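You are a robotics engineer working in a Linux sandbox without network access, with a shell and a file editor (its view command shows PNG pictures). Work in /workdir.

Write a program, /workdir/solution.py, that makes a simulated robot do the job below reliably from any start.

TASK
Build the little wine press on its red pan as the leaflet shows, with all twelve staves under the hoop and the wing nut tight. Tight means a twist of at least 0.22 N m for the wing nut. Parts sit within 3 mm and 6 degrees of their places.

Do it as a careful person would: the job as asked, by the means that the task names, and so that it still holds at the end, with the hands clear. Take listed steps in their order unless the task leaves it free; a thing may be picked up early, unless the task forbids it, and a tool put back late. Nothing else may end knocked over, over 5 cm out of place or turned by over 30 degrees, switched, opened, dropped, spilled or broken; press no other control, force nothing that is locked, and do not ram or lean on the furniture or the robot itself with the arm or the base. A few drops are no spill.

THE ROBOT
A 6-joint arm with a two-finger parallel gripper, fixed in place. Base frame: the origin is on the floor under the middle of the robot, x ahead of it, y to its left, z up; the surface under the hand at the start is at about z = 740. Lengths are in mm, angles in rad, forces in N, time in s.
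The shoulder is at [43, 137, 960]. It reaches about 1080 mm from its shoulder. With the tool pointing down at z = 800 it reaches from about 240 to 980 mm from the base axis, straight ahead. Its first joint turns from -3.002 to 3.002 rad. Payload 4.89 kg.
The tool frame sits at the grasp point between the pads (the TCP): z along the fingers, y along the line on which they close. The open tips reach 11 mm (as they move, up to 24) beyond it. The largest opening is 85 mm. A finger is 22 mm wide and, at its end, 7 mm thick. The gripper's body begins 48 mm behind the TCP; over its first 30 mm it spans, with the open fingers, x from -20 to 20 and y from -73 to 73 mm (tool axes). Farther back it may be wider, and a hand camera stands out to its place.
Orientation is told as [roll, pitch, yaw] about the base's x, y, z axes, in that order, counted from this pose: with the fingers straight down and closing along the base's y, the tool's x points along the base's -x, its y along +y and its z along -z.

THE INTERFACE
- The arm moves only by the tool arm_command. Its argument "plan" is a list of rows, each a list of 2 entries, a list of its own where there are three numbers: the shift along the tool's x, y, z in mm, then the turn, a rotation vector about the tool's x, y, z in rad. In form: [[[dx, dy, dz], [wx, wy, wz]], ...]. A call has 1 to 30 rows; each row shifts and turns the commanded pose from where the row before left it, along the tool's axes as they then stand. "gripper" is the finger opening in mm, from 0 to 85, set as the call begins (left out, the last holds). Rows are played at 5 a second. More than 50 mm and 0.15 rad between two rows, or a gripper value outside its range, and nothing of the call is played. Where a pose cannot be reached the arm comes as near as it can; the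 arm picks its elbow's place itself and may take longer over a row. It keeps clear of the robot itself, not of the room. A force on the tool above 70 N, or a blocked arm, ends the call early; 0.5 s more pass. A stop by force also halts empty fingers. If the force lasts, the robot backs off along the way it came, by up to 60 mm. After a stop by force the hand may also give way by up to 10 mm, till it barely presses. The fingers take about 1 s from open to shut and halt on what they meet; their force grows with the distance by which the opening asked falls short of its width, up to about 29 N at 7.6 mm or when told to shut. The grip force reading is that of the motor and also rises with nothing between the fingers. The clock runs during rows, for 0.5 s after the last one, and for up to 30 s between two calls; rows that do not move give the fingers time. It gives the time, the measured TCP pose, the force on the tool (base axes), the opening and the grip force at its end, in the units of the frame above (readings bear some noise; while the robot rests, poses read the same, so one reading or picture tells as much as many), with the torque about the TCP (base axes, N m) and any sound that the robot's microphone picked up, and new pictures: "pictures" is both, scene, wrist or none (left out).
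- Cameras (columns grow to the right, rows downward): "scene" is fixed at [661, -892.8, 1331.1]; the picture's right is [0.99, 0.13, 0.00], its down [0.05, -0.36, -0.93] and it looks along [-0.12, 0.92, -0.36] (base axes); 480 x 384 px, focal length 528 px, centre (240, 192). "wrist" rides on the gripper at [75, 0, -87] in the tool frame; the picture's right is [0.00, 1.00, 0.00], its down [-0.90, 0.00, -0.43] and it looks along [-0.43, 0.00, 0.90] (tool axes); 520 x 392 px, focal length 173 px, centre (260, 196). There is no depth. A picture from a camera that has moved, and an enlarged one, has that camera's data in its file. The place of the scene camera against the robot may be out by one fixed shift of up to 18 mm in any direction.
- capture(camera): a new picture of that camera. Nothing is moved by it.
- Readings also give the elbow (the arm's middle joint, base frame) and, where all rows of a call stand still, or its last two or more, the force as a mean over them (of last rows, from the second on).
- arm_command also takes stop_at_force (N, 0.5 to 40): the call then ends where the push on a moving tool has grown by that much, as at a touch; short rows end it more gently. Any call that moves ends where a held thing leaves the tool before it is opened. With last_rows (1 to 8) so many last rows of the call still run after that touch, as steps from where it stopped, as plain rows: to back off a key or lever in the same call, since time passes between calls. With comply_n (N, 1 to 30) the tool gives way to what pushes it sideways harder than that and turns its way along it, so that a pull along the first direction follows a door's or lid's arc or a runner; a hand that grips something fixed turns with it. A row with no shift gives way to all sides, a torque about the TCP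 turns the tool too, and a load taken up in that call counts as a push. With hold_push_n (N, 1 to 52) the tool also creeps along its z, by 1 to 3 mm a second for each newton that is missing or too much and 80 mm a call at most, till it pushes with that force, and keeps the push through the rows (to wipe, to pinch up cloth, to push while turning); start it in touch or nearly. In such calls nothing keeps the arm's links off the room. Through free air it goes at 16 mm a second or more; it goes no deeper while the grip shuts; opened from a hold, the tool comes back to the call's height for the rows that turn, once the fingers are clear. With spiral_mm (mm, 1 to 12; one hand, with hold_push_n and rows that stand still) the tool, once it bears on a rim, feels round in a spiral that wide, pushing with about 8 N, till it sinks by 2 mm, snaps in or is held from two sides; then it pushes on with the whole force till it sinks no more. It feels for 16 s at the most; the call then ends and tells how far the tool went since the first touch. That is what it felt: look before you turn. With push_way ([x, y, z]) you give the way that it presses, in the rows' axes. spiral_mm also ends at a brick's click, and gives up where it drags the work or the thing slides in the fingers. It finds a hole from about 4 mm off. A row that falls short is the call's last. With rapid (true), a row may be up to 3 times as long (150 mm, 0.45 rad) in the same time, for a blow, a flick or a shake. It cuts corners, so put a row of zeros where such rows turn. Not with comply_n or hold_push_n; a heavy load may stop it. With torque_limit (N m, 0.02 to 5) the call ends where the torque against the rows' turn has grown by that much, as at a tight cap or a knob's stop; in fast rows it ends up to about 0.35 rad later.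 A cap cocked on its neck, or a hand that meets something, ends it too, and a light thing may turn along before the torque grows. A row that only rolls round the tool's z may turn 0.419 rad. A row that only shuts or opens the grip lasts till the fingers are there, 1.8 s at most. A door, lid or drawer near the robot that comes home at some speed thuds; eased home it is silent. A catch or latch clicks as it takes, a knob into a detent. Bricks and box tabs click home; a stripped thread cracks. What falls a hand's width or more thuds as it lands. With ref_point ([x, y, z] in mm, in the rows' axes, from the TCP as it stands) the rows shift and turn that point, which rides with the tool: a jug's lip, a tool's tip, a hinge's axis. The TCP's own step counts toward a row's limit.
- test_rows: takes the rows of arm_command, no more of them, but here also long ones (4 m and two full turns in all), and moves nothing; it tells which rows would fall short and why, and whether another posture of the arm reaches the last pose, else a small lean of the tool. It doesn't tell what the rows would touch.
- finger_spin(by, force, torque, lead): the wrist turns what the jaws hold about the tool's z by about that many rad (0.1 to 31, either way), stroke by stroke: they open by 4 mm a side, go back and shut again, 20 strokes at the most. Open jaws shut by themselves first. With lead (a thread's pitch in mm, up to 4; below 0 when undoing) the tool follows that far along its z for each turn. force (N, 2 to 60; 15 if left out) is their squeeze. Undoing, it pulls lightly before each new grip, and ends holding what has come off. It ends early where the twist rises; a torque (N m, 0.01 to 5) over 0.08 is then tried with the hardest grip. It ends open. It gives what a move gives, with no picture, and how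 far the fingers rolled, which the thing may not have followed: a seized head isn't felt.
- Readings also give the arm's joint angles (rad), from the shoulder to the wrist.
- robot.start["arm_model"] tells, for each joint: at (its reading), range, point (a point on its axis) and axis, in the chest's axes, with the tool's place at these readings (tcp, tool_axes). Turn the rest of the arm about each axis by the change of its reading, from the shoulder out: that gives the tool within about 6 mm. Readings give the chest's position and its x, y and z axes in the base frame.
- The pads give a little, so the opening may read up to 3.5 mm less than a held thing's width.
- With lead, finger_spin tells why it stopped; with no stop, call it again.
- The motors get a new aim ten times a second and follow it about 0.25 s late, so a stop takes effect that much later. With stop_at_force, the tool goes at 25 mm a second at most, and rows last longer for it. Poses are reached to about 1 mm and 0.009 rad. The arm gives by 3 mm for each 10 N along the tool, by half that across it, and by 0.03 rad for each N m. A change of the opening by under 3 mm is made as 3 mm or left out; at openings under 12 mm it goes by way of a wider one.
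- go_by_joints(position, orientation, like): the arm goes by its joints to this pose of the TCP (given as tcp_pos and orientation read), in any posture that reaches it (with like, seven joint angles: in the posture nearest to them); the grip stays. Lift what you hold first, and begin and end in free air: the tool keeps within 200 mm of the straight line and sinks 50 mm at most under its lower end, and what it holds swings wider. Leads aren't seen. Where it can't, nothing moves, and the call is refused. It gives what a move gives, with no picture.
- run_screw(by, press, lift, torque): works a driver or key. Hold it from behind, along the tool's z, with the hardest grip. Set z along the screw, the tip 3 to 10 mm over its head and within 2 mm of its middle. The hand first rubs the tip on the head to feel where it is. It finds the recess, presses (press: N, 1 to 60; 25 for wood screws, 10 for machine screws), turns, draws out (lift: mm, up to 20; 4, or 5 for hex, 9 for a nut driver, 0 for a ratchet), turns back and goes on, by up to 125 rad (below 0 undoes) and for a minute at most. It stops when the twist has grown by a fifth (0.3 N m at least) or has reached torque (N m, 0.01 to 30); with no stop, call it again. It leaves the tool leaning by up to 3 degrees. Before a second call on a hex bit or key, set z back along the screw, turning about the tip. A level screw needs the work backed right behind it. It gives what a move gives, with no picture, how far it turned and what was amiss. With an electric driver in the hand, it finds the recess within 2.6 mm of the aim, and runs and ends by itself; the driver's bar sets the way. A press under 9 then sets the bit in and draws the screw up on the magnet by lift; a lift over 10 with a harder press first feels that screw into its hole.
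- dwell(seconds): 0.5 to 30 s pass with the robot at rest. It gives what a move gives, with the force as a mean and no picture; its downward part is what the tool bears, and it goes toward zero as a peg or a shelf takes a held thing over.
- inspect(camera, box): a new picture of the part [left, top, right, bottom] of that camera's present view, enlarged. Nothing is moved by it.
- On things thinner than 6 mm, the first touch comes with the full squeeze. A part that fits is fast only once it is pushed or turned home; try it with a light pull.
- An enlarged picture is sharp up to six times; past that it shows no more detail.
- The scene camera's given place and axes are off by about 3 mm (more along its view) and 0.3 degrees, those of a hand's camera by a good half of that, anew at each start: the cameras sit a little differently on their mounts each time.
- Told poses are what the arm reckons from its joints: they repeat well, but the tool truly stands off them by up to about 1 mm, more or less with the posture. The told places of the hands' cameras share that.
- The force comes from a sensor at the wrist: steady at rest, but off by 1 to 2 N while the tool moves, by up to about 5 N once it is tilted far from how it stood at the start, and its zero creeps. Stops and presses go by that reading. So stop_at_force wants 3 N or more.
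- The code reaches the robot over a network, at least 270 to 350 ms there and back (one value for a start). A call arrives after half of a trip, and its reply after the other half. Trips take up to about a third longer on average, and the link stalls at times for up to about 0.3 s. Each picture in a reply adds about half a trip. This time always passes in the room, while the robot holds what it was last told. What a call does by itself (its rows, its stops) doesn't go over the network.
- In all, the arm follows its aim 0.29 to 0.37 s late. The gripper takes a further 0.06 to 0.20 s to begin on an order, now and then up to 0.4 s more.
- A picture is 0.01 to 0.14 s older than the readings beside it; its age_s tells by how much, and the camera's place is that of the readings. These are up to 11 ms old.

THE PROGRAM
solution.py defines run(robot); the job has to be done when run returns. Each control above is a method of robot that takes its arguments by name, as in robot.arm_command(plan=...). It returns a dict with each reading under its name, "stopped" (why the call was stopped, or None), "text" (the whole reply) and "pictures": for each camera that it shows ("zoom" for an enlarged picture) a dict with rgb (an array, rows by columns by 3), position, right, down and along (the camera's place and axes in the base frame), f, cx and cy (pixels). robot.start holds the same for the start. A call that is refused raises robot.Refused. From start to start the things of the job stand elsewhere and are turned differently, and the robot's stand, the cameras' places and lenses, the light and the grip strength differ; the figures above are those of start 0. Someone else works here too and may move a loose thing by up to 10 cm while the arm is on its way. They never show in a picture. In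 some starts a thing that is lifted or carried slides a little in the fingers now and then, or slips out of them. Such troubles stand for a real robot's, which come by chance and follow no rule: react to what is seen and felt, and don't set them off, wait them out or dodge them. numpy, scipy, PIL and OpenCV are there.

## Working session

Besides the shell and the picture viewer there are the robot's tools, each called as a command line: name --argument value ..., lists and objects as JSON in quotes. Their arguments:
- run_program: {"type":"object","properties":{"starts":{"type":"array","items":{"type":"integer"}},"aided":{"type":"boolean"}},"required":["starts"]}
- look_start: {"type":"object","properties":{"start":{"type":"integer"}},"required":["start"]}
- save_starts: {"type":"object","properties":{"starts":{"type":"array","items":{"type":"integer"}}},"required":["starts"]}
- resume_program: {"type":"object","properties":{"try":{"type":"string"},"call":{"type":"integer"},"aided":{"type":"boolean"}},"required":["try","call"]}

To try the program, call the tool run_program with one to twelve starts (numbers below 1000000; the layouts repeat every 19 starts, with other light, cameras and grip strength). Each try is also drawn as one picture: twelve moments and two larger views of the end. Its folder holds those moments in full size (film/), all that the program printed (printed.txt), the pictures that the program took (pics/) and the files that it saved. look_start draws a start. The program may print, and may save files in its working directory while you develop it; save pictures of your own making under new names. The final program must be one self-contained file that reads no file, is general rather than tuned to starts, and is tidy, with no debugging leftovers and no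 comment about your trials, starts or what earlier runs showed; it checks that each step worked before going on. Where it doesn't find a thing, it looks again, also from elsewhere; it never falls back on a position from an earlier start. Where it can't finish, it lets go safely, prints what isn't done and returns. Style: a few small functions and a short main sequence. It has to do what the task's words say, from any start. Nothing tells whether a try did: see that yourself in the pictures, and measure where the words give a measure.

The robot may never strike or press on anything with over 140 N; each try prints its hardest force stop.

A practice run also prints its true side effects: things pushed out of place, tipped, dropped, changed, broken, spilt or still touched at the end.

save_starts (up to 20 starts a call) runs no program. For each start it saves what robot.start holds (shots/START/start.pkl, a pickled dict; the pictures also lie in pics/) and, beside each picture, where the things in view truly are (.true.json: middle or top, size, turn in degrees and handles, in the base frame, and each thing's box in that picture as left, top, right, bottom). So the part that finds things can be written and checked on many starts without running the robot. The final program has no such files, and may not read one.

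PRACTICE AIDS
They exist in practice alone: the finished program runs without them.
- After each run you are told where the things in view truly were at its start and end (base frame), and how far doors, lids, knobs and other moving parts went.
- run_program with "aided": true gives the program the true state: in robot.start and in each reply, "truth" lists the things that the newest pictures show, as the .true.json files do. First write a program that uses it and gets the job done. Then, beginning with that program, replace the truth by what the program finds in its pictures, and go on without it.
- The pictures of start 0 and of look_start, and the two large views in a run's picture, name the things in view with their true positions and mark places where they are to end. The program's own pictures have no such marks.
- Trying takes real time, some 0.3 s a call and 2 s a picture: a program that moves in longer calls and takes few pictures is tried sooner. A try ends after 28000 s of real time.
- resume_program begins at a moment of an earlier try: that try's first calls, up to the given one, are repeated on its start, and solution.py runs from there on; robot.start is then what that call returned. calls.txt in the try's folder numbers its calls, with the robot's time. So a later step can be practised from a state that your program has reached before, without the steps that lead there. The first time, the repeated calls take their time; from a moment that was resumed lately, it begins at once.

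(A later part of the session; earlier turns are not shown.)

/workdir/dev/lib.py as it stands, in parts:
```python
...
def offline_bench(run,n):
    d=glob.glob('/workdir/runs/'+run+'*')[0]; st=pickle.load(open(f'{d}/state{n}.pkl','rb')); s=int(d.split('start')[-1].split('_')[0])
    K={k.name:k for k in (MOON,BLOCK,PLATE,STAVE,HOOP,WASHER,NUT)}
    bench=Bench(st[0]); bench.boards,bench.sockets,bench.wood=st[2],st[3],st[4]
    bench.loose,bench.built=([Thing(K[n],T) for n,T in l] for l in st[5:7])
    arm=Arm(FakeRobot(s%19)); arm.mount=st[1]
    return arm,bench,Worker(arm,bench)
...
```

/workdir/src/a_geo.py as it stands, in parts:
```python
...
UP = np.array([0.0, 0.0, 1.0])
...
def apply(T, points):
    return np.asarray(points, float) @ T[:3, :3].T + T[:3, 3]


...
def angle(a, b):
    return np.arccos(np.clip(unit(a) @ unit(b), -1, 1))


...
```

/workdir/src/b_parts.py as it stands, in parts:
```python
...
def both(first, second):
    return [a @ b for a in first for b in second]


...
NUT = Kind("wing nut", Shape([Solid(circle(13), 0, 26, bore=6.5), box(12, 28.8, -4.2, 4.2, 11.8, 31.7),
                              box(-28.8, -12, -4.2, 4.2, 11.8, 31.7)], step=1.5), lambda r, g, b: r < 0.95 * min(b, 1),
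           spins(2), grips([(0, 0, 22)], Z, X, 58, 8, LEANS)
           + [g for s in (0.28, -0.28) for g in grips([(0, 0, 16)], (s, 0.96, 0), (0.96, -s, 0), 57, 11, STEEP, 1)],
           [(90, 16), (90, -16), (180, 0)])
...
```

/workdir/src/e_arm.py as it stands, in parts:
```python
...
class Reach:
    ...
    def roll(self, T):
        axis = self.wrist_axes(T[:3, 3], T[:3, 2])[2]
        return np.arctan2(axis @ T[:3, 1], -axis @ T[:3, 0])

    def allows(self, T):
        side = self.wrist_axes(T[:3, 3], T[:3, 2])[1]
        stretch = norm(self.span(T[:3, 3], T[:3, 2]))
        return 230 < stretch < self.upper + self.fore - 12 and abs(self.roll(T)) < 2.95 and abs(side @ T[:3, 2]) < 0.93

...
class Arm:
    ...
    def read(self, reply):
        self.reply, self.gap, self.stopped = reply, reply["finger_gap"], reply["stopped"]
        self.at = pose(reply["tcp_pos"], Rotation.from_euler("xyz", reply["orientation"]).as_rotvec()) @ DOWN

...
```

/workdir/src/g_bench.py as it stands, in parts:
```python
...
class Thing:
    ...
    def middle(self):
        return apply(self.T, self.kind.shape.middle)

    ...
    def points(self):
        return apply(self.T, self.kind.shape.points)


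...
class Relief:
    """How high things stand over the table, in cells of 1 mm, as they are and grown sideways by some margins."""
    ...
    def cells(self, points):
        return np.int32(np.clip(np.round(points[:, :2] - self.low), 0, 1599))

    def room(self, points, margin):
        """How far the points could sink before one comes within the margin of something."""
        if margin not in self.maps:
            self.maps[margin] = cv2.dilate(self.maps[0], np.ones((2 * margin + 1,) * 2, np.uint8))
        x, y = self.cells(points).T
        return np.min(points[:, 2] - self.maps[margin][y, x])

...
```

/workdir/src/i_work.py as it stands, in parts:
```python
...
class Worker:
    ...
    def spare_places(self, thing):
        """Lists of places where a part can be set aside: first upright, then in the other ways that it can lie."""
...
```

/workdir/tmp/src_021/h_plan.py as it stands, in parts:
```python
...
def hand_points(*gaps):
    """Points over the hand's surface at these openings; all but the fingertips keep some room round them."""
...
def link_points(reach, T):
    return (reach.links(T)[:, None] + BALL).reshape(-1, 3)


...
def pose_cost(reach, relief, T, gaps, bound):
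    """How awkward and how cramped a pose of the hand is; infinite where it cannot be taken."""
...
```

```bash
cd /workdir; cat src/i_work.py; cat dev/lib.py dev/x_state.py dev/x_r.py dev/mkres.py dev/build.sh dev/show.py dev/t_survey.py; nproc; free -g
```

```text
# ---------------------------------------------------------------- handling parts

def say(arm, *items):  #D
    print("%4.0f" % arm.reply["time"], *(np.round(i, 2).tolist() if isinstance(i, (float, np.ndarray, np.floating)) else i for i in items))  #D
def offset(A, B):  #D
    return np.r_[(inv(A) @ B)[:3, 3], np.degrees(turn_of(inv(A) @ B))].round(1).tolist()  #D
ONE_VIEW = (5, 5, 1, 0.03, 0.03, 0.3)
SLID = (0.3, 0.3, 3, 0.005, 0.005, 0.005)
SWUNG = (3, 1.5, 4, 0.08, 0.12, 0.02)
NEARLY = (1.5, 1.5, 0.5, 1e-4, 1e-4, 0.01)
SEATED = (2, 2, 0.7, 0.01, 0.01, 0.1)
THREADED = (0.5, 0.5, 2, 0.005, 0.005, 0.3)
TILTS = [pose(turn=turn) for turn in ((0.3, 0, 0), (-0.3, 0, 0), (0, 0.3, 0), (0, -0.3, 0), (0.7, 0, 0))]
NUT_START, NUT_SEAT, PITCH, TWIST = 120.5, 110.0, 1.9, 0.42


class Worker:
    """Finds, takes and sets down parts."""

    def __init__(self, arm, bench):
        self.arm, self.bench = arm, bench
        self.surveys, self.stale = [], True
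        self.load = self.held = self.width = None

    def travel(self, goal, **options):
        """Goes up, over everything on the way, and down to the goal."""
        arm, relief = self.arm, Relief(self.bench, self.load)
        body = hand_points(round(arm.gap), round(options.get("gripper", arm.gap)))
        if self.load:
            body = np.vstack([body, apply(self.held, self.load.kind.shape.points)])
        path = [arm.aim] + arm.reach.between(arm.aim, goal)
        needs = []
        for T in path:
            points = np.vstack([apply(T, body), link_points(arm.reach, T)])
            needs.append(T[2, 3] - min(0, relief.room(points, 25) - 20, points[:, 2].min() - self.bench.table - 65))
        needs = ndimage.maximum_filter1d(needs, 3)
        heights = np.minimum(np.maximum.accumulate(needs), np.maximum.accumulate(needs[::-1])[::-1])
        path = [arm.reach.tool_pose(np.r_[T[:2, 3], z], T[:3, 2], arm.reach.roll(T)) for T, z in zip(path, heights)]
        if not arm.follow(path + [goal], **options):
            raise Mishap(f"the arm did not get there ({arm.stopped})")

    def rise(self):
        arm = self.arm
        arm.line(arm.reach.tool_pose(np.r_[arm.aim[:2, 3], TABLE + HIGH], arm.aim[:3, 2], arm.reach.roll(arm.aim)), 40)

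    def sweep(self):
        """Pictures of the table on both sides of the pan, each time from other places."""
        arm, pan, count, views = self.arm, self.bench.pan, len(self.surveys), []
        radius, azimuth = norm((pan[:3, 3] - arm.reach.shoulder)[:2]), azimuth_of(arm, pan)
        self.rise()
        for k in range(-4 - (count > 0), 5 + (count > 0)):
            outward = (60, 220)[(k + count) % 2] - 50 * (count // 2 % 3)
            arm.follow(arm.reach.between(arm.aim, around(arm, radius + outward, azimuth + 0.2 * k)))
            views.append(arm.look(window=AHEAD))
        return views

    def take_stock(self):
        """Looks the table over and notes what is on it."""
        bench, views = self.bench, self.sweep()
        share = share_of(PAN, bench.pan, views, [(thing.kind.shape, thing.T) for thing in bench.built])
        say(self.arm, "stock", share)  #D
        if share < 0.35:
            bench.move_pan(find_pan(self.arm))
        ring = apply(bench.pan, at_height(circle(135, 60), 0))
        bench.wood = np.median([c for v in views for c in v.colours(v.project(ring)[0][None])[0][v.shows(ring)]], 0)
        bench.find_boards(views)
        bench.find_parts(views, thorough=bool(self.surveys))
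        self.surveys.append(views)
        self.stale = False

    def look_at(self, middle, radius, side, roll=0.0):
        """A picture of what lies round a point, with the TCP set off from it by `side` (tool axes)."""
        arm = self.arm
        T = arm.reach.tool_pose(middle - side[2] * UP, -UP, roll)
        self.travel(arm.reach.tool_pose(middle + T[:3, :3] @ side, T[:3, 2], roll), gripper=OPEN)
        return arm.look(spread_round(middle, radius))

    def examine(self, thing, roll, views=()):
        """Looks at a part from aside and brings its pose up to date. Gives the picture, or None if it is not there."""
        shape, blockers = thing.kind.shape, self.bench.bodies(thing)
        if angle(self.arm.reach.leaning(thing.middle + 60 * UP, -UP), -UP) > 0.6:
            return None
        view = self.look_at(thing.middle, shape.radius + 15, (-80, 40, -150), roll)
        spread = np.minimum(self.bench.leeway(thing), SETTLED if views else ONE_VIEW)
        T = fit(shape, thing.T, [view, *views], blockers, spread, 6, 60)[0]
        share = fit(shape, T, [view], blockers, NEARLY, 2)[1]
        say(self.arm, "seen", thing.kind.name, share, offset(thing.T, T))  #D
        if share < 0.6:
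            return None
        thing.T = T
        return view

    def find_again(self, thing):
        """Looks for a part round where it last was, for choice where the table has changed. Gives a close picture."""
        bench, kind, last = self.bench, thing.kind, thing.middle
        middle = np.r_[last[:2], bench.table]
        views = [self.look_at(middle, 230, (x - 75, y, -330)) for x, y in ((110, -80), (110, 80), (0, 110), (0, -110))]
        edges = EdgeMap(views, middle[:2] - 220, middle[:2] + 220, 2)

        def novelty(guess):
            return bench.merit(guess) - 0.7 * (norm(guess.middle - last) > 25) * share_of(kind.shape, guess.T, self.surveys[0])

        for rests, grounds, count in ((kind.rests, (0, 10, 26), 4), (kind.rests + both(TILTS, kind.rests), (0, 10, 35, 50, 65, 85), 2)):
            found = [guess for guess in bench.search(edges, kind, rests, count, thing, grounds) if guess.share > 0.4]
            found.sort(key=novelty, reverse=True)
            say(self.arm, "candidates", [(round(float(t.share), 2), round(float(novelty(t)), 2), t.middle.round().tolist()) for t in found[:3]])  #D
            for guess in found[:2]:
                thing.T = guess.T
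                view = self.examine(thing, 0.0, views)
                if view:
                    return view
                bench.mirages.append(guess.middle)
        bench.mirages.append(last)
        bench.loose.remove(thing)
        self.stale = True
        raise Mishap("it is not near where it was")

    def spare_places(self, thing):
        """Lists of places where a part can be set aside: first upright, then in the other ways that it can lie."""
        bench, kind = self.bench, thing.kind
        x, y, z = Relief(bench, thing).free_spot(self.arm.reach.shoulder)
        yaws = np.radians(range(0, 360, 30))
        places = [[moved(T, (x, y, 0)) for T in resting(kind.shape, rest, z, yaws)] for rest in kind.rests]
        if kind is STAVE:
            others = [other.middle for other in bench.loose if other is not thing]
            places[0] = [T for T in bench.sockets if all(norm(T[:3, 3] - middle) > 20 for middle in others)]
        return places

    def plan_for(self, thing, goals):
        """A plan that brings the part to one of the goals if it stands upright, or else to a spare place."""
        reach, relief = self.arm.reach, Relief(self.bench, thing)
        upright = max(T[2, 2] for T in both([thing.T], thing.kind.twins)) > 0.8
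        plan = upright and choose(reach, relief, thing, goals)
        for places in [] if plan else self.spare_places(thing):
            plan = plan or choose(reach, relief, thing, places, final=False)
        return plan

    def pick(self, thing, goals):
        """Takes the part. Gives the plan for it."""
        arm, bench, shape = self.arm, self.bench, thing.kind.shape
        plan = choose(arm.reach, Relief(bench, thing), thing, goals)
        views = [self.examine(thing, arm.reach.roll(plan.tool) if plan else 0.0) or self.find_again(thing)]
        for _ in range(3):
            plan = self.plan_for(thing, goals)
            thing.cramped = not plan
            if not plan:
                raise Mishap("the fingers find no room round it")
            say(arm, "plan", plan.final, plan.cost, "width", plan.grip.width, "tilts", [round(np.degrees(angle(T[:3, 2], -UP))) for T in (plan.tool, plan.goal @ plan.grip.tool)])  #D
            self.travel(moved(plan.tool, -45 * way_in(plan.tool)), gripper=min(OPEN, plan.grip.width + 2 * SLACK))
            views.append(arm.look(thing.points))
            T = fit(shape, plan.start, views, bench.bodies(thing), bench.leeway(thing), 3, 60)[0]
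            share = share_of(shape, T, views[-1:], bench.bodies(thing))
            say(arm, "last", share, offset(plan.start, T))  #D
            if share < 0.55:
                raise Mishap("it is no longer there")
            thing.T = T
            if angle(T[2, :3], plan.start[2, :3]) < 0.05 and norm((T - plan.start)[:3, 3]) < 3:
                break
        self.grasp(thing, plan.grip)
        return plan

    def grasp(self, thing, grip):
        arm, tool = self.arm, thing.T @ grip.tool
        arm.line(moved(tool, -30 * way_in(tool)))
        arm.line(tool, 8, stop_at_force=8)
        if norm((arm.at - tool)[:3, 3]) > 3:
            say(arm, "touched", offset(tool, arm.at))  #D
            raise Mishap("the fingers met something")
        arm.jaws(0)
        self.load, self.width = thing, grip.width
        self.held = pose((inv(arm.at) @ tool)[:3, 3] * [1, 0, 1]) @ inv(grip.tool)
        say(arm, "grip", arm.gap, offset(tool, arm.at))  #D
        if not (self.holds() and arm.line(moved(tool, 25 * UP), 10, stop_at_force=14)):
            self.let_go()
            raise Mishap("it does not come away in the fingers")

    def holds(self):
        return self.load is not None and -6 < self.arm.gap - self.width < 1.5

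    def line_up(self, goal):
        """The tool's pose that brings the held part to the goal, by what one picture shows of both."""
        arm, bench, shape = self.arm, self.bench, self.load.kind.shape
        guide, T = min([(PAN, bench.pan)] + [(SOCKET, T) for T in bench.sockets], key=lambda g: norm((g[1] - goal)[:2, 3]))
        guided = guide is PAN and bench.on_pan(goal[:3, 3]) or norm((T - goal)[:3, 3]) < 1
        view = arm.look(np.vstack([apply(arm.at @ self.held, shape.points), *[apply(T, guide.points)] * int(guided)]))
        frame = arm.at.copy()
        frame[:3, 0], frame[:3, 2] = np.cross(frame[:3, 1], way_in(frame)), way_in(frame)
        slid = fit(shape, arm.at @ self.held, [view], bench.bodies(self.load), SLID, 5, 60, frame)
        swung = fit(shape, slid[0], [view], bench.bodies(self.load), SWUNG, 12, 60, frame)
        part, share = swung if swung[1] > slid[1] + 0.15 else slid
        say(arm, "held", slid[1], swung[1], "gap", arm.gap, offset(np.eye(4), inv(arm.at) @ part @ inv(self.held)))  #D
        if share < 0.4 or not self.holds():
            raise Mishap("it does not sit in the fingers as it should")
        self.held = inv(arm.at) @ part
        if guided:
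            seen, share = fit(guide, T, [view], [(t.kind.shape, t.T) for t in bench.built] + [(shape, part)], NEARLY, 3)
            say(arm, "guide", share, offset(T, seen))  #D
            if share < 0.45:
                self.stale = True
                raise Mishap("its place has moved")
            goal = seen @ inv(T) @ goal
        return goal @ inv(self.held)

    def lower(self, goal):
        """Lowers the held part till it bears at the goal; where it lands on a rim, it feels its way in."""
        arm, bench = self.arm, self.bench
        lowest = apply(goal, self.load.kind.shape.points)[:, 2].min()
        height = bench.table + (SPINDLE_TOP + 8 if bench.on_pan(goal[:3, 3]) else 45) - lowest
        for _ in range(3):
            self.travel(moved(goal @ inv(self.held), height * UP))
            tool = self.line_up(goal)
            arm.line(moved(tool, height * UP))
            arm.line(moved(tool, -5 * UP), 5, stop_at_force=6)
            say(arm, "down", (arm.at - tool)[:3, 3], arm.reply["ft_force"], bool(arm.stopped))  #D
            for feel in ({}, {"spiral_mm": 3}):
                if (arm.at - tool)[2, 3] > 5:
                    arm.send([arm.aim] * 12, hold_push_n=8, push_way=(-arm.aim[2, :3]).tolist(), **feel)
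                    arm.aim = arm.at
                    say(arm, "spiral" if feel else "push", (arm.at - tool)[:3, 3], arm.reply["ft_force"], str(arm.stopped)[:50])  #D
            if (arm.at - tool)[2, 3] < 5:
                return
        raise Mishap("it does not go into its place")

    def let_go(self):
        arm = self.arm
        self.load.T, self.load = arm.at @ self.held, None
        arm.jaws(max(arm.gap, self.width) + SLACK + 1.5)
        arm.line(moved(arm.aim, -45 * way_in(arm.aim)), 10)

    def free_hand(self):
        """Sets down on a free spot, as it hangs, what the hand still holds after a mishap."""
        arm = self.arm
        if self.load:
            arm.send([arm.aim] * 3)
            if arm.gap > 4:
                points = apply(arm.at @ self.held, self.load.kind.shape.points)
                spot = Relief(self.bench, self.load).free_spot(arm.reach.shoulder)
                tool = moved(arm.at, spot - [*points[:, :2].mean(0), points[:, 2].min()])
                self.travel(arm.reach.tool_pose(tool[:3, 3] + 40 * UP, tool[:3, 2], arm.reach.roll(arm.at)))
                arm.line(moved(arm.aim, -60 * UP), 5, stop_at_force=6)
            self.let_go()

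    def is_placed(self, thing, goal):
        """Whether a picture shows the part at the goal."""
        shape, view = thing.kind.shape, self.arm.look(thing.points)
        thing.T, share = fit(shape, moved(goal, (*(thing.T - goal)[:2, 3], 0)), [view], self.bench.bodies(thing), SEATED, 3)
        miss = inv(goal) @ thing.T
        say(self.arm, "lies", share, offset(goal, thing.T))  #D
        turned = norm(turn_of(miss)) > 0.08 and thing.kind in (MOON, BLOCK, STAVE)
        return share > 0.55 and norm(miss[:3, 3]) < 2.3 and not turned

    def next_part(self, kind):
        """The loose part of this kind that is nearest to the pan, if any has room round it."""
        found = [thing for thing in self.bench.loose if thing.kind is kind]
        if not found:
            self.stale = True
            raise Mishap("none was found")
        return min(found, key=lambda thing: (thing.cramped, norm(thing.middle - self.bench.pan[:3, 3])))

    def install(self, kind, places):
        """Brings a part of this kind to one of these places on the pan."""
        bench, thing = self.bench, None
        for attempt in range(1, 11):
            try:
                self.free_hand()
                if self.stale:
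                    self.take_stock()
                thing = thing if thing in bench.loose and not thing.cramped else self.next_part(kind)
                plan = self.pick(thing, both([bench.pan], places))
                self.lower(plan.goal)
                self.let_go()
                if plan.final and self.is_placed(thing, plan.goal):
                    bench.loose.remove(thing)
                    return bench.built.append(thing)
            except Mishap as mishap:
                print(f"{kind.name}: {mishap}; trying again")
                self.stale |= attempt % 3 == 0
        raise Stuck(f"the {kind.name} could not be put in its place")

    def turn_nut(self, nut):
        """Takes the wing nut by its hub, turns it on by up to half a turn and lets go. Gives the twist that it took."""
        arm, roll = self.arm, self.arm.reach.roll
        tool = min(both(both([nut.T], NUT.twins), [HUB_GRIP.tool]), key=lambda T: abs(roll(T) + 1.2))
        if not arm.follow(arm.reach.between(arm.aim, tool), gripper=68.0):
            raise Stuck("the fingers met something beside the wing nut")
        zero = arm.reply["moment"][2]
        arm.jaws(0)
        start, turns = arm.aim, np.linspace(0, min(np.pi, 2.2 - roll(tool)), 30)[1:]
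        bears = not arm.follow([start @ flat(0, 0, PITCH * turn / (2 * np.pi), turn) for turn in turns], torque_limit=0.25)
        say(arm, "turn", roll(tool), roll(arm.at), arm.reply["moment"][2] - zero, arm.reply["ft_force"], arm.gap, bears)  #D
        for _ in range(24 * bears):
            if arm.reply["moment"][2] - zero < TWIST and roll(arm.aim) < 2.85:
                arm.send([arm.aim @ flat(0, 0, 0, 0.05)] * 3)
                say(arm, "more", roll(arm.at), arm.reply["moment"][2] - zero, arm.gap)  #D
        twist, nut.T = arm.reply["moment"][2] - zero, nut.T @ flat(0, 0, 0, roll(tool) - roll(arm.at))
        arm.jaws(68)
        return twist

    def tighten(self):
        """Screws the wing nut down till it is tight on the washer."""
        arm, bench, nut = self.arm, self.bench, self.bench.built[-1]
        self.travel(arm.reach.tool_pose(nut.middle + 60 * UP, -UP, arm.reach.roll(arm.aim)), gripper=68.0)
        for _ in range(24):
            twist = self.turn_nut(nut)
            guess = flat(*bench.pan[:2, 3], nut.T[2, 3] - PITCH / 2, yaw_of(nut.T))
            view = arm.look(nut.points)
            fits = [fit(NUT.shape, guess @ flat(0, 0, 0, lag), [view], bench.bodies(nut), THREADED, 5, 40) for lag in (0, 0.3, 0.6)]
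            nut.T, share = max(fits, key=lambda item: item[1])
            say(arm, "nut", share, offset(bench.pan, nut.T), offset(guess, nut.T)[-1])  #D
            nut.T = flat(*nut.T[:3, 3], yaw_of(nut.T))
            if twist >= TWIST:
                if nut.T[2, 3] - bench.table > NUT_SEAT + 3.5:
                    raise Stuck("the wing nut binds before it is down")
                return print(f"The wing nut is tight, at {twist:.2f} N m.")
        raise Stuck("the wing nut does not become tight")


# ---------------------------------------------------------------- the job

STEPS = ([(MOON, [flat(0, 0, FLOOR, yaw)]) for yaw in (0, np.pi)]
         + [(BLOCK, [flat(x, 0, FLOOR + 36.8)]) for x in (-27.2, 27.2)]
         + [(PLATE, [flat(0, 0, FLOOR + 45.8)])]
         + [(STAVE, [turn @ flat(POCKET_RADIUS, 0, FLOOR + 42.5)]) for turn in spins(12)]
         + [(HOOP, [flat(0, 0, 106)]), (WASHER, [flat(0, 0, 106)]), (NUT, both([flat(0, 0, NUT_START)], spins(12)[:6]))])


def run(robot):
    arm, worker = Arm(robot), None
    to_do = [kind.name for kind, _ in STEPS] + ["tightening the wing nut"]
    try:
        worker = Worker(arm, Bench(find_pan(arm)))
        for kind, places in STEPS:
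            save_state(worker)  #D
            worker.install(kind, places)
            to_do.pop(0)
        worker.tighten()
    except (Stuck, Mishap) as trouble:
        print(f"Stopped: {trouble}. Not done: {', '.join(to_do)}.")
    finally:
        for step in (worker.free_hand, worker.rise) if worker else ():
            with contextlib.suppress(Mishap):
                step()
import sys,glob,pickle,json,time;sys.path.insert(0,'/workdir/dev')
import viz;from mont import mont
for _f in sorted(glob.glob('/workdir/src/*.py')): exec(compile(open(_f).read(),_f,'exec'))
def overlay(shape,T,v,bl=(),im=None,col=(0,255,0)):
    if im is None: im=cv2.resize(np.uint8(np.clip(v.image[...,::-1]*1.2,0,255)),None,fx=2,fy=2,interpolation=cv2.INTER_CUBIC)
    sh=visible_edges(shape,T,v,bl)
    for p in v.project(apply(T,shape.seen_from(apply(inv(T),v.camera[:3,3]),sh)[0]))[0]: cv2.circle(im,tuple(np.int32((p*2+0.5)*8)),10,col,-1,cv2.LINE_AA,3)
    return im
def truth(s):
    return json.load(open(f'/workdir/shots/{s%19}/pics/000_scene.true.json'))['things']
def true_pan(s):
    t=truth(s)[0];y=np.radians(t['yaw']);return flat(t['centre'][0]-15*np.sin(y),t['centre'][1]+15*np.cos(y),740,y)
class FakeRobot:
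    def __init__(s,n): s.start=pickle.load(open(f'/workdir/shots/{n}/start.pkl','rb'))
_CAM=None
def pic_view(f,mount=np.eye(4),gap=85):
    "view from a saved picture; the hand's pose comes from the start picture's camera seat"
    import os
    p=viz.load(f); v=View(p,np.eye(4))
    R=np.array([[0,1,0],[-0.9032,0,-0.4292],[-0.4292,0,0.9032]]).T
    C=np.eye(4);C[:3,:3]=Rotation.from_matrix(R).as_matrix();C[:3,3]=(75,0,-86.2)
    return View(p,mount,(hand_shape(gap),v.told@inv(C)))
def survey_data(d):
    "pan, views of a survey run"
    import os
    fs=sorted(glob.glob(d+'/pics/*zoom.png'))
    pan,mount=pickle.load(open(d+'/pan.pkl','rb'))
    cal=[pic_view(f) for f in fs[-18:-12]]
    pan,sh=fit(PAN,pan,cal,spread=UPRIGHT+SEAT,reach=8,trials=60); mount=inv(cal[0].told)@cal[0].camera
    vs=[pic_view(f,mount) for f in fs[-12:]]; wide=vs.pop(6)
    return pan,vs,wide
def ortho(vs,low,high,z=750,res=1.0):
    x,y=np.arange(low[0],high[0],res),np.arange(low[1],high[1],res)
    P=np.dstack([*np.meshgrid(x,y),np.full((len(y),len(x)),z)]); out=np.zeros(P.shape,np.float32); best=np.full(P.shape[:2],1e9)
    for v in vs:
        px=v.project(P)[0]; d=norm(P[...,:2]-v.camera[:2,3]); ok=v.covers(px)&(v.colours(px,v.open)>.5)&(d<best)
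        out[ok]=v.colours(px)[ok]; best[ok]=d[ok]
    return np.ascontiguousarray(np.uint8(np.clip(out[...,::-1],0,255)))
def pics_by_time(d):
    "robot time -> file, for the enlarged pictures of a run"
    ts=[float(l.split()[1]) for l in open(d+'/calls.txt') if 'inspect' in l]
    fs=sorted(glob.glob(d+'/pics/*zoom.png'),key=lambda f:int(f.split('/')[-1].split('_')[0]))
    return dict(zip(ts[len(ts)-len(fs):],fs)) if len(fs)<=len(ts) else None
def pic_at(d,t):
    m=pics_by_time(d); return m[min(m,key=lambda k:abs(k-t))]
def offline_bench(run,n):
    d=glob.glob('/workdir/runs/'+run+'*')[0]; st=pickle.load(open(f'{d}/state{n}.pkl','rb')); s=int(d.split('start')[-1].split('_')[0])
    K={k.name:k for k in (MOON,BLOCK,PLATE,STAVE,HOOP,WASHER,NUT)}
    bench=Bench(st[0]); bench.boards,bench.sockets,bench.wood=st[2],st[3],st[4]
    bench.loose,bench.built=([Thing(K[n],T) for n,T in l] for l in st[5:7])
    arm=Arm(FakeRobot(s%19)); arm.mount=st[1]
    return arm,bench,Worker(arm,bench)
def run_views(run,ts,arm,gap=85):
    d=glob.glob('/workdir/runs/'+run+'*')[0]; return [pic_view(pic_at(d,t),arm.mount,gap) for t in ts]
def survey_views(run,arm,first=0,n=9):
    d=glob.glob('/workdir/runs/'+run+'*')[0]; m=pics_by_time(d); fs=[m[k] for k in sorted(m) if k>first]
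    return [pic_view(f,arm.mount) for f in [f for f in fs if abs(viz.load(f)['f']-arm.f*520/300)<25][:n]]

import pickle
KINDS = {k.name: k for k in (MOON, BLOCK, PLATE, STAVE, HOOP, WASHER, NUT)}
def save_state(w):
    arm, bench = w.arm, w.bench
    pickle.dump((bench.pan, arm.mount, bench.boards, bench.sockets, bench.wood, [(t.kind.name,t.T) for t in bench.loose], [(t.kind.name,t.T) for t in bench.built]), open('state%d.pkl'%len(bench.built),'wb'))
    say(arm, "== step", len(bench.built))
def load_state(robot, data):
    st = pickle.loads(data)
    robot.start["arm_model"] = st[7]; 
    if "wrist" not in robot.start.get("pictures", {}):
        robot.start["pictures"] = robot.capture(camera="wrist")["pictures"]
    for k, v in st[8].items(): robot.start.setdefault(k, v)
    arm = Arm(robot); arm.mount = st[1]
    bench = Bench(st[0]); bench.boards, bench.sockets, bench.wood = st[2], st[3], st[4]
    bench.loose, bench.built = ([Thing(KINDS[n], T) for n, T in l] for l in st[5:7])
    w = Worker(arm, bench); w.stale = False; w.surveys = [[]]
    return arm, bench, w

def run(robot):
    arm, bench, w = load_state(robot, STATE)
    for kind, places in STEPS[len(bench.built):]:
        w.install(kind, places)
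    w.tighten()
    w.rise()
"usage: mkres.py RUN stateN script.py -> solution.py with the state embedded"
import sys,glob,pickle,subprocess
d=glob.glob('/workdir/runs/'+sys.argv[1]+'*')[0]; n=int(d.split('start')[-1].split('_')[0])
st=pickle.load(open(f'{d}/state{sys.argv[2]}.pkl','rb')); s0=pickle.load(open(f'/workdir/shots/{n%19}/start.pkl','rb'))
open('/workdir/tmp/state.py','w').write('\nSTATE = %r\n'%pickle.dumps(tuple(st)+(s0['arm_model'],{'chest position':s0['chest position']})))
subprocess.run(['/workdir/dev/build.sh','dev/x_state.py','tmp/state.py',sys.argv[3]])
#!/bin/sh
# usage: dev/build.sh [extra files]  -> solution.py
cd /workdir; cat src/*.py "$@" > solution.py; python3 -m py_compile solution.py && wc -l solution.py
exec(open('/workdir/dev/lib.py').read())
d=glob.glob('/workdir/runs/'+sys.argv[1]+'*')[0]
mont([pic_at(d,float(t)) for t in sys.argv[4:]],int(sys.argv[2]),float(sys.argv[3]))
exec(open('/workdir/dev/lib.py').read())
for d in sys.argv[1:]:
    d=glob.glob('/workdir/runs/'+d+'*')[0]; print(d); t0=time.time()
    if glob.glob(d+'/state0.pkl'):
        arm,b,w=offline_bench(d.split('/')[-1],0); m=pics_by_time(d); fs=[m[k] for k in sorted(m)]
        fs=[f for f in fs if abs(viz.load(f)['f']-300)<45][:9]; pan=b.pan; views=[pic_view(f,arm.mount) for f in fs]
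    else:
        pan,views,wide=survey_data(d)
    bench=Bench(pan); ring=apply(pan,at_height(circle(135,60),0))
    bench.wood=np.median([c for v in views for c in v.colours(v.project(ring)[0][None])[0][v.shows(ring)]],0)
    bench.find_boards(views); bench.find_parts(views,False); print(len(views),round(time.time()-t0))
    print([(colour_of(STAVE.shape,t.T,views,bench.bodies(t))/bench.wood).round(2).tolist() for t in bench.loose[:3]])
    print([(t.kind.name[:6],t.middle.round().astype(int).tolist(),round(np.degrees(angle(t.T[:3,2],UP)))) for t in bench.loose if t.kind is not STAVE])
2
               total        used        free      shared  buff/cache   available
Mem:               3           0           3           0           0           3
Swap:              0           0           0
```

```bash
cd /workdir; ls runs | tail -12; for r in 023_start40 023_start43; do grep -n "wing nut" runs/$r*/printed.txt | head -12; done
cat > tmp/t1.py <<'E'
exec(open('/workdir/dev/lib.py').read())
for run in ('023_start40','023_start43'):
    arm,bench,w=offline_bench(run,19)
    nut=[t for t in bench.loose if t.kind is NUT][0]
    print(run,nut.middle.round(),nut.T[:3,:3].round(2).tolist())
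    rel=Relief(bench,nut)
    starts=both([nut.T],NUT.twins)
    for g in NUT.grips:
        cs=[pose_cost(arm.reach,rel,T@g.tool,(g.width,g.width+10),9) for T in starts]
        sp=w.spare_places(nut)[0] if 'sp' not in dir() or run!=last else sp
        last=run
        ce=min(pose_cost(arm.reach,rel,T@g.tool,(g.width,g.width+5),9) for T in sp)
        if min(cs)<9 or ce<9: print(round(g.cost,2),g.width,[round(np.degrees(angle((T@g.tool)[:3,2],-UP))) for T in starts],np.round(cs,2),round(np.degrees(angle((sp[0]@g.tool)[:3,2],-UP))),round(ce,2))
E
python3 tmp/t1.py
```

```text
016_start57
017_start39
017_start76
018_start39
018_start76
020_start76
021_start76
022_start76
023_start40
023_start41
023_start42
023_start43
7:hoop [0.85]; half-moon board [0.73, 0.7, 0.22]; red plate [0.8, 0.06]; wing nut [0.65, 0.18]; brass washer [0.78, 0.4]; pale block [0.83, 0.81, 0.44]; 
180: 814 seen wing nut 0.76 [1.0, -0.2, -0.1, -1.2, -1.6, -2.2]
181:wing nut: the fingers find no room round it; trying again
182: 816 seen wing nut 0.77 [-0.2, -0.2, 0.4, -1.1, 0.6, -0.7]
183:wing nut: the fingers find no room round it; trying again
184: 819 seen wing nut 0.79 [0.1, 0.1, -0.1, -0.2, -0.6, -0.4]
185:wing nut: the fingers find no room round it; trying again
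189:wing nut [0.68, 0.28]; 
190: 895 seen wing nut 0.76 [0.9, -0.6, 0.6, -2.2, -1.3, -1.6]
191:wing nut: the fingers find no room round it; trying again
192: 898 seen wing nut 0.78 [0.1, 0.1, -0.2, -0.2, -0.7, -0.6]
193:wing nut: the fingers find no room round it; trying again
7:hoop [0.74, 0.21]; half-moon board [0.68, 0.6, 0.26]; red plate [0.68, 0.15]; wing nut [0.62, 0.15]; brass washer [0.75, 0.66]; pale block [0.85, 0.71, 0.28]; 
184: 806 seen wing nut 0.64 [-3.8, 0.2, 0.0, 0.9, -0.3, 0.8]
185:wing nut: the fingers find no room round it; trying again
186: 809 seen wing nut 0.66 [-0.1, 0.1, 0.1, -0.0, 0.1, 0.5]
187:wing nut: the fingers find no room round it; trying again
188: 811 seen wing nut 0.67 [-0.0, 0.1, -0.0, 0.0, 0.0, 0.5]
189:wing nut: the fingers find no room round it; trying again
193:wing nut [0.62, 0.13]; 
194: 886 seen wing nut 0.7 [0.2, 0.2, -0.6, 1.0, -1.4, 1.0]
195:wing nut: the fingers find no room round it; trying again
196: 888 seen wing nut 0.69 [-0.0, 0.1, 0.3, 0.4, -0.2, 0.2]
197:wing nut: the fingers find no room round it; trying again
023_start40 [ 567. -574.  752.] [[-0.72, -0.2, -0.67], [-0.64, -0.18, 0.75], [-0.27, 0.96, 0.0]]
0.0 58 [90, 90] [inf inf] 0 0.0
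0.0 58 [90, 90] [inf inf] 0 0.0
0.14 58 [98, 82] [inf inf] 8 0.07
0.14 58 [82, 98] [inf inf] 8 0.07
0.14 58 [82, 98] [inf inf] 8 0.07
0.14 58 [98, 82] [inf inf] 8 0.07
0.28 58 [105, 75] [inf inf] 16 0.14
0.28 58 [75, 105] [inf inf] 16 0.14
0.28 58 [75, 105] [inf inf] 16 0.14
0.28 58 [105, 75] [inf inf] 16 0.14
0.42 58 [113, 67] [inf inf] 24 0.21
0.42 58 [67, 113] [inf inf] 24 0.21
0.42 58 [67, 113] [inf inf] 24 0.21
0.42 58 [113, 67] [inf inf] 24 0.21
0.56 58 [121, 59] [inf inf] 32 0.28
0.56 58 [59, 121] [inf inf] 32 0.28
0.56 58 [59, 121] [inf inf] 32 0.28
0.56 58 [121, 59] [inf inf] 32 0.28
1.42 57 [39, 141] [inf inf] 66 0.88
1.56 57 [44, 136] [inf inf] 58 0.51
1.56 57 [32, 148] [inf inf] 58 0.51
1.7 57 [50, 130] [inf inf] 50 0.44
1.7 57 [50, 130] [inf inf] 50 0.44
1.7 57 [40, 140] [inf inf] 50 0.44
1.7 57 [40, 140] [inf inf] 50 0.44
1.84 57 [55, 124] [inf inf] 42 0.37
1.84 57 [55, 124] [inf inf] 42 0.37
1.84 57 [48, 132] [inf inf] 42 0.37
1.84 57 [48, 132] [inf inf] 42 0.37
1.98 57 [62, 118] [inf inf] 34 0.3
1.98 57 [62, 118] [inf inf] 34 0.31
1.98 57 [56, 124] [inf inf] 34 0.3
1.98 57 [56, 124] [inf inf] 34 0.31
023_start43 [844. 127. 762.] [[-0.94, 0.02, 0.33], [0.33, -0.02, 0.94], [0.03, 1.0, 0.01]]
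0.0 58 [90, 90] [inf inf] 0 0.0
0.0 58 [90, 90] [inf inf] 0 0.0
0.14 58 [98, 82] [inf inf] 8 0.07
0.14 58 [82, 98] [inf inf] 8 0.07
0.14 58 [82, 98] [inf inf] 8 0.07
0.14 58 [98, 82] [inf inf] 8 0.07
0.28 58 [106, 74] [inf inf] 16 0.14
0.28 58 [74, 106] [inf inf] 16 0.14
0.28 58 [74, 106] [inf inf] 16 0.14
0.28 58 [106, 74] [inf inf] 16 0.14
0.42 58 [114, 66] [inf inf] 24 0.21
0.42 58 [66, 114] [inf inf] 24 0.21
0.42 58 [66, 114] [inf inf] 24 0.21
0.42 58 [114, 66] [inf inf] 24 0.21
0.56 58 [122, 58] [inf inf] 32 0.28
0.56 58 [58, 122] [inf inf] 32 0.28
0.56 58 [58, 122] [inf inf] 32 0.28
0.56 58 [122, 58] [inf inf] 32 0.28
1.56 57 [34, 145] [inf inf] 58 0.52
1.56 57 [36, 143] [inf inf] 58 0.52
1.7 57 [42, 137] [inf inf] 50 0.44
1.7 57 [42, 137] [inf inf] 50 0.44
1.7 57 [43, 136] [inf inf] 50 0.44
1.7 57 [43, 136] [inf inf] 50 0.45
1.84 57 [49, 130] [inf inf] 42 0.37
1.84 57 [49, 130] [inf inf] 42 0.37
1.84 57 [50, 129] [inf inf] 42 0.37
1.84 57 [50, 129] [inf inf] 42 0.37
1.98 57 [57, 122] [inf inf] 34 0.3
1.98 57 [57, 122] [inf inf] 34 0.3
1.98 57 [57, 122] [inf inf] 34 0.3
1.98 57 [57, 122] [inf inf] 34 0.3
```

```bash
cd /workdir; cat > tmp/t1.py <<'E'
exec(open('/workdir/dev/lib.py').read())
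for run in ('023_start40','023_start43'):
    arm,bench,w=offline_bench(run,19)
    nut=[t for t in bench.loose if t.kind is NUT][0]
    print(run,nut.middle.round(1),nut.points[:,2].min().round(1),bench.table)
    rel=Relief(bench,nut)
    starts=both([nut.T],NUT.twins)
    for g in NUT.grips:
      for S in starts:
        T=S@g.tool
        t=np.degrees(angle(T[:3,2],-UP))
        if g.width==57 and t<71:
            pts=apply(T,hand_points(g.width,g.width+10))
            x,y=rel.cells(pts).T; rel.room(pts,1); d=pts[:,2]-rel.maps[1][y,x]; k=np.argmin(d)
            print(round(g.cost,2),round(t),'cam z',round(T[2,0],2),'y z',round(T[2,1],2),arm.reach.allows(T),round(arm.reach.roll(T),2),'room',d[k].round(1),hand_points(g.width,g.width+10)[k].round(),'links',rel.room(link_points(arm.reach,T),12).round(), 'end tilt',round(np.degrees(angle(g.tool[:3,2],-UP))))
E
python3 tmp/t1.py
```

```text
023_start40 [ 567.4 -574.1  752. ] 739.0 739.7778397835775
1.0 32 cam z -0.0 y z -0.53 True 2.73 room -16.8 [11. 41. 17.] links 154.0 end tilt 90
1.0 32 cam z 0.0 y z 0.53 True -0.41 room -16.8 [-11. -41.  17.] links 154.0 end tilt 90
1.0 0 cam z -0.0 y z 0.01 False 2.96 room -8.9 [  7. -36.  19.] links 183.0 end tilt 90
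1.0 0 cam z 0.0 y z -0.01 True -0.18 room -8.9 [-7. 36. 19.] links 183.0 end tilt 90
1.14 33 cam z 0.12 y z -0.53 True 2.8 room -16.8 [-11.  41.  17.] links 153.0 end tilt 82
1.14 33 cam z -0.12 y z -0.53 True 2.68 room -16.9 [11. 41. 17.] links 153.0 end tilt 98
1.14 33 cam z 0.12 y z 0.53 True -0.46 room -16.9 [-11. -41.  17.] links 153.0 end tilt 98
1.14 33 cam z -0.12 y z 0.53 True -0.35 room -16.8 [ 11. -41.  17.] links 153.0 end tilt 82
1.14 8 cam z 0.14 y z 0.01 False 2.96 room -8.9 [-11. -36.  19.] links 168.0 end tilt 82
1.14 8 cam z -0.14 y z 0.01 False 2.97 room -8.4 [  7. -36.  19.] links 189.0 end tilt 98
1.14 8 cam z 0.14 y z -0.01 True -0.17 room -8.4 [-7. 36. 19.] links 189.0 end tilt 98
1.14 8 cam z -0.14 y z -0.01 True -0.19 room -8.9 [11. 36. 19.] links 168.0 end tilt 82
1.28 36 cam z 0.23 y z -0.53 True 2.87 room -16.9 [-11.  41.  17.] links 140.0 end tilt 74
1.28 36 cam z -0.23 y z -0.53 True 2.64 room -16.9 [11. 41. 17.] links 148.0 end tilt 106
1.28 36 cam z 0.23 y z 0.53 True -0.5 room -16.9 [-11. -41.  17.] links 148.0 end tilt 106
1.28 36 cam z -0.23 y z 0.53 True -0.27 room -16.9 [ 11. -41.  17.] links 140.0 end tilt 74
1.28 16 cam z 0.27 y z 0.01 False 2.95 room -8.9 [-11. -36.  19.] links 149.0 end tilt 74
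1.28 16 cam z -0.28 y z 0.01 False 2.99 room -7.9 [  7. -36.  19.] links 186.0 end tilt 106
1.28 16 cam z 0.28 y z -0.01 True -0.16 room -7.9 [-7. 36. 19.] links 186.0 end tilt 106
1.28 16 cam z -0.27 y z -0.01 True -0.19 room -8.9 [11. 36. 19.] links 149.0 end tilt 74
1.42 39 cam z 0.34 y z -0.53 False 2.95 room -17.0 [-11.  41.  17.] links 115.0 end tilt 66
1.42 39 cam z -0.35 y z -0.53 True 2.61 room -17.0 [11. 41. 17.] links 139.0 end tilt 114
1.42 39 cam z 0.35 y z 0.53 True -0.53 room -17.0 [-11. -41.  17.] links 139.0 end tilt 114
1.42 39 cam z -0.34 y z 0.53 True -0.19 room -17.0 [ 11. -41.  17.] links 115.0 end tilt 66
1.42 24 cam z 0.41 y z 0.01 True 2.95 room -8.9 [-11. -36.  19.] links 125.0 end tilt 66
1.42 24 cam z -0.41 y z 0.01 False 3.0 room -7.5 [  7. -36.  19.] links 174.0 end tilt 114
1.42 24 cam z 0.41 y z -0.01 True -0.14 room -7.5 [-7. 36. 19.] links 174.0 end tilt 114
1.42 24 cam z -0.41 y z -0.01 True -0.19 room -8.9 [11. 36. 19.] links 125.0 end tilt 66
1.56 44 cam z 0.45 y z -0.53 False 3.05 room -17.1 [-11.  41.  17.] links 86.0 end tilt 58
1.56 44 cam z -0.45 y z -0.53 False 2.59 room -17.2 [11. 41. 17.] links 125.0 end tilt 122
1.56 44 cam z 0.45 y z 0.53 False -0.55 room -17.2 [-11. -41.  17.] links 125.0 end tilt 122
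1.56 44 cam z -0.45 y z 0.53 True -0.09 room -17.1 [ 11. -41.  17.] links 86.0 end tilt 58
1.56 32 cam z 0.53 y z 0.01 False 2.95 room -8.9 [-11. -36.  19.] links 104.0 end tilt 58
1.56 32 cam z -0.53 y z 0.01 False 3.02 room -7.0 [  7. -36.  19.] links 159.0 end tilt 122
1.56 32 cam z 0.53 y z -0.01 False -0.13 room -7.0 [-7. 36. 19.] links 159.0 end tilt 122
1.56 32 cam z -0.53 y z -0.01 True -0.19 room -8.9 [11. 36. 19.] links 104.0 end tilt 58
1.7 50 cam z 0.54 y z -0.53 False -3.12 room -17.3 [-11.  41.  17.] links 53.0 end tilt 50
1.7 50 cam z -0.54 y z -0.53 False 2.57 room -17.3 [11. 41. 17.] links 108.0 end tilt 130
1.7 50 cam z 0.54 y z 0.53 False -0.57 room -17.3 [-11. -41.  17.] links 108.0 end tilt 130
1.7 50 cam z -0.54 y z 0.53 True 0.02 room -17.3 [ 11. -41.  17.] links 53.0 end tilt 50
1.7 40 cam z 0.64 y z 0.01 False 2.96 room -8.9 [-11. -36.  19.] links 73.0 end tilt 50
1.7 40 cam z -0.64 y z 0.01 False 3.03 room -8.9 [ 11. -36.  19.] links 138.0 end tilt 130
1.7 40 cam z 0.64 y z -0.01 False -0.11 room -8.9 [-11.  36.  19.] links 138.0 end tilt 130
1.7 40 cam z -0.64 y z -0.01 True -0.18 room -8.9 [11. 36. 19.] links 73.0 end tilt 50
1.84 55 cam z 0.63 y z -0.53 False -3.01 room -20.3 [-67.  78. -75.] links 19.0 end tilt 42
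1.84 56 cam z -0.63 y z -0.53 False 2.56 room -17.5 [11. 41. 17.] links 88.0 end tilt 138
1.84 56 cam z 0.63 y z 0.53 False -0.58 room -20.5 [-67. -78. -75.] links 88.0 end tilt 138
1.84 55 cam z -0.63 y z 0.53 True 0.13 room -20.9 [103. -19. -76.] links 19.0 end tilt 42
1.84 48 cam z 0.74 y z 0.01 False 2.97 room -8.9 [-11. -36.  19.] links 41.0 end tilt 42
1.84 48 cam z -0.74 y z 0.01 False 3.05 room -8.9 [ 11. -36.  19.] links 114.0 end tilt 138
1.84 48 cam z 0.74 y z -0.01 False -0.09 room -8.9 [-11.  36.  19.] links 114.0 end tilt 138
1.84 48 cam z -0.74 y z -0.01 True -0.17 room -13.2 [103.  19. -76.] links 41.0 end tilt 42
1.98 62 cam z 0.7 y z -0.53 True -2.9 room -33.1 [-67.  78. -75.] links -16.0 end tilt 34
1.98 62 cam z -0.7 y z -0.53 False 2.55 room -26.7 [103.  19. -76.] links 64.0 end tilt 146
1.98 62 cam z 0.7 y z 0.53 False -0.59 room -33.4 [-67. -78. -75.] links 64.0 end tilt 146
1.98 62 cam z -0.7 y z 0.53 True 0.25 room -36.4 [103. -19. -76.] links -16.0 end tilt 34
1.98 56 cam z 0.83 y z 0.01 False 2.99 room -8.9 [-11. -36.  19.] links 5.0 end tilt 34
1.98 56 cam z -0.83 y z 0.01 False 3.07 room -21.9 [103. -19. -76.] links 86.0 end tilt 146
1.98 56 cam z 0.83 y z -0.01 False -0.07 room -8.9 [-11.  36.  19.] links 86.0 end tilt 146
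1.98 56 cam z -0.83 y z -0.01 True -0.15 room -31.6 [103.  19. -76.] links 5.0 end tilt 34
023_start43 [843.5 127.3 761.9] 748.8 739.3137132489375
1.0 15 cam z -0.01 y z -0.25 True -1.23 room -7.2 [11. 36. 19.] links 161.0 end tilt 90
1.0 15 cam z 0.01 y z 0.25 True 1.92 room -7.2 [-11. -36.  19.] links 161.0 end tilt 90
1.0 18 cam z -0.01 y z 0.31 True -1.29 room -9.0 [ 11. -36.  19.] links 188.0 end tilt 90
1.0 18 cam z 0.01 y z -0.31 True 1.85 room -9.0 [-11.  36.  19.] links 188.0 end tilt 90
1.14 16 cam z 0.13 y z -0.25 True -1.17 room -7.1 [-11.  36.  19.] links 166.0 end tilt 82
1.14 17 cam z -0.14 y z -0.25 True -1.27 room -7.2 [11. 36. 19.] links 155.0 end tilt 98
1.14 17 cam z 0.14 y z 0.25 True 1.87 room -7.2 [-11. -36.  19.] links 155.0 end tilt 98
1.14 16 cam z -0.13 y z 0.25 True 1.97 room -7.1 [ 11. -36.  19.] links 166.0 end tilt 82
1.14 19 cam z 0.13 y z 0.31 True -1.25 room -8.9 [-11. -36.  19.] links 180.0 end tilt 82
1.14 20 cam z -0.14 y z 0.31 True -1.32 room -9.0 [ 11. -36.  19.] links 187.0 end tilt 98
1.14 20 cam z 0.14 y z -0.31 True 1.82 room -9.0 [-11.  36.  19.] links 187.0 end tilt 98
1.14 19 cam z -0.13 y z -0.31 True 1.89 room -8.9 [11. 36. 19.] links 180.0 end tilt 82
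1.28 21 cam z 0.26 y z -0.25 True -1.11 room -7.1 [-11.  36.  19.] links 167.0 end tilt 74
1.28 22 cam z -0.27 y z -0.25 True -1.32 room -7.2 [11. 36. 19.] links 146.0 end tilt 106
1.28 22 cam z 0.27 y z 0.25 True 1.83 room -7.2 [-11. -36.  19.] links 146.0 end tilt 106
1.28 21 cam z -0.26 y z 0.25 True 2.03 room -7.1 [ 11. -36.  19.] links 167.0 end tilt 74
1.28 24 cam z 0.26 y z 0.31 True -1.21 room -8.9 [-11. -36.  19.] links 175.0 end tilt 74
1.28 24 cam z -0.27 y z 0.31 True -1.36 room -9.0 [ 11. -36.  19.] links 184.0 end tilt 106
1.28 24 cam z 0.27 y z -0.31 True 1.78 room -9.0 [-11.  36.  19.] links 184.0 end tilt 106
1.28 24 cam z -0.26 y z -0.31 True 1.93 room -8.9 [11. 36. 19.] links 175.0 end tilt 74
1.42 28 cam z 0.39 y z -0.25 True -1.04 room -7.1 [-11.  36.  19.] links 166.0 end tilt 66
1.42 28 cam z -0.4 y z -0.25 True -1.36 room -7.2 [11. 36. 19.] links 133.0 end tilt 114
1.42 28 cam z 0.4 y z 0.25 True 1.79 room -7.2 [-11. -36.  19.] links 133.0 end tilt 114
1.42 28 cam z -0.39 y z 0.25 True 2.1 room -7.1 [ 11. -36.  19.] links 166.0 end tilt 66
1.42 29 cam z 0.38 y z 0.31 False -1.17 room -8.9 [-11. -36.  19.] links 164.0 end tilt 66
1.42 30 cam z -0.39 y z 0.31 True -1.39 room -9.0 [ 11. -36.  19.] links 173.0 end tilt 114
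1.42 30 cam z 0.39 y z -0.31 True 1.75 room -9.0 [-11.  36.  19.] links 173.0 end tilt 114
1.42 29 cam z -0.38 y z -0.31 False 1.97 room -8.9 [11. 36. 19.] links 164.0 end tilt 66
1.56 34 cam z 0.51 y z -0.25 True -0.96 room -7.1 [-11.  36.  19.] links 153.0 end tilt 58
1.56 35 cam z -0.52 y z -0.25 True -1.39 room -7.2 [11. 36. 19.] links 124.0 end tilt 122
1.56 35 cam z 0.52 y z 0.25 True 1.75 room -7.2 [-11. -36.  19.] links 124.0 end tilt 122
1.56 34 cam z -0.51 y z 0.25 True 2.18 room -7.1 [ 11. -36.  19.] links 153.0 end tilt 58
1.56 36 cam z 0.5 y z 0.31 False -1.12 room -8.9 [-11. -36.  19.] links 150.0 end tilt 58
1.56 37 cam z -0.51 y z 0.31 True -1.42 room -9.0 [ 11. -36.  19.] links 158.0 end tilt 122
1.56 37 cam z 0.51 y z -0.31 True 1.72 room -9.0 [-11.  36.  19.] links 158.0 end tilt 122
1.56 36 cam z -0.5 y z -0.31 False 2.03 room -8.9 [11. 36. 19.] links 150.0 end tilt 58
1.7 42 cam z 0.62 y z -0.25 True -0.86 room -7.1 [-11.  36.  19.] links 134.0 end tilt 50
1.7 43 cam z -0.63 y z -0.25 True -1.43 room -7.2 [11. 36. 19.] links 107.0 end tilt 130
1.7 43 cam z 0.63 y z 0.25 True 1.71 room -7.2 [-11. -36.  19.] links 107.0 end tilt 130
1.7 42 cam z -0.62 y z 0.25 True 2.28 room -7.1 [ 11. -36.  19.] links 134.0 end tilt 50
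1.7 43 cam z 0.61 y z 0.31 False -1.06 room -8.9 [-11. -36.  19.] links 138.0 end tilt 50
1.7 44 cam z -0.62 y z 0.31 True -1.45 room -9.0 [ 11. -36.  19.] links 138.0 end tilt 130
1.7 44 cam z 0.62 y z -0.31 True 1.69 room -9.0 [-11.  36.  19.] links 138.0 end tilt 130
1.7 43 cam z -0.61 y z -0.31 False 2.08 room -8.9 [11. 36. 19.] links 138.0 end tilt 50
1.84 49 cam z 0.71 y z -0.25 True -0.74 room -7.1 [-11.  36.  19.] links 110.0 end tilt 42
1.84 50 cam z -0.72 y z -0.25 True -1.46 room -8.3 [103.  19. -76.] links 85.0 end tilt 138
1.84 50 cam z 0.72 y z 0.25 True 1.68 room -7.2 [-11. -36.  19.] links 85.0 end tilt 138
1.84 49 cam z -0.71 y z 0.25 True 2.4 room -7.1 [ 11. -36.  19.] links 110.0 end tilt 42
1.84 50 cam z 0.7 y z 0.31 False -0.99 room -8.9 [-11. -36.  19.] links 118.0 end tilt 42
1.84 51 cam z -0.71 y z 0.31 True -1.48 room -9.0 [ 11. -36.  19.] links 115.0 end tilt 138
1.84 51 cam z 0.71 y z -0.31 True 1.66 room -9.0 [-11.  36.  19.] links 115.0 end tilt 138
1.84 50 cam z -0.7 y z -0.31 False 2.15 room -8.9 [11. 36. 19.] links 118.0 end tilt 42
1.98 57 cam z 0.8 y z -0.25 True -0.59 room -10.8 [-67.  78. -75.] links 91.0 end tilt 34
1.98 58 cam z -0.81 y z -0.25 True -1.5 room -26.0 [103.  19. -76.] links 60.0 end tilt 146
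1.98 58 cam z 0.81 y z 0.25 True 1.64 room -12.4 [-67. -78. -75.] links 60.0 end tilt 146
1.98 57 cam z -0.8 y z 0.25 True 2.55 room -24.1 [103. -19. -76.] links 91.0 end tilt 34
1.98 57 cam z 0.78 y z 0.31 False -0.91 room -15.0 [-67. -78. -75.] links 91.0 end tilt 34
1.98 58 cam z -0.79 y z 0.31 True -1.51 room -20.7 [103.   0. -76.] links 88.0 end tilt 146
1.98 58 cam z 0.79 y z -0.31 True 1.63 room -9.2 [-11.  41.  17.] links 88.0 end tilt 146
1.98 57 cam z -0.78 y z -0.31 False 2.24 room -24.6 [103.  19. -76.] links 91.0 end tilt 34
```

```bash
cd /workdir; python3 dev/show.py 023_start40 2 1.0 814 816 >/dev/null; cp tmp/a.png tmp/b.png;  python3 dev/show.py 023_start43 2 1.0 806 886; python3 -c "
import cv2,numpy as np
a,b=cv2.imread('tmp/a.png'),cv2.imread('tmp/b.png');cv2.imwrite('tmp/a.png',np.vstack([b,a]))"
```

```text
(no output)
```

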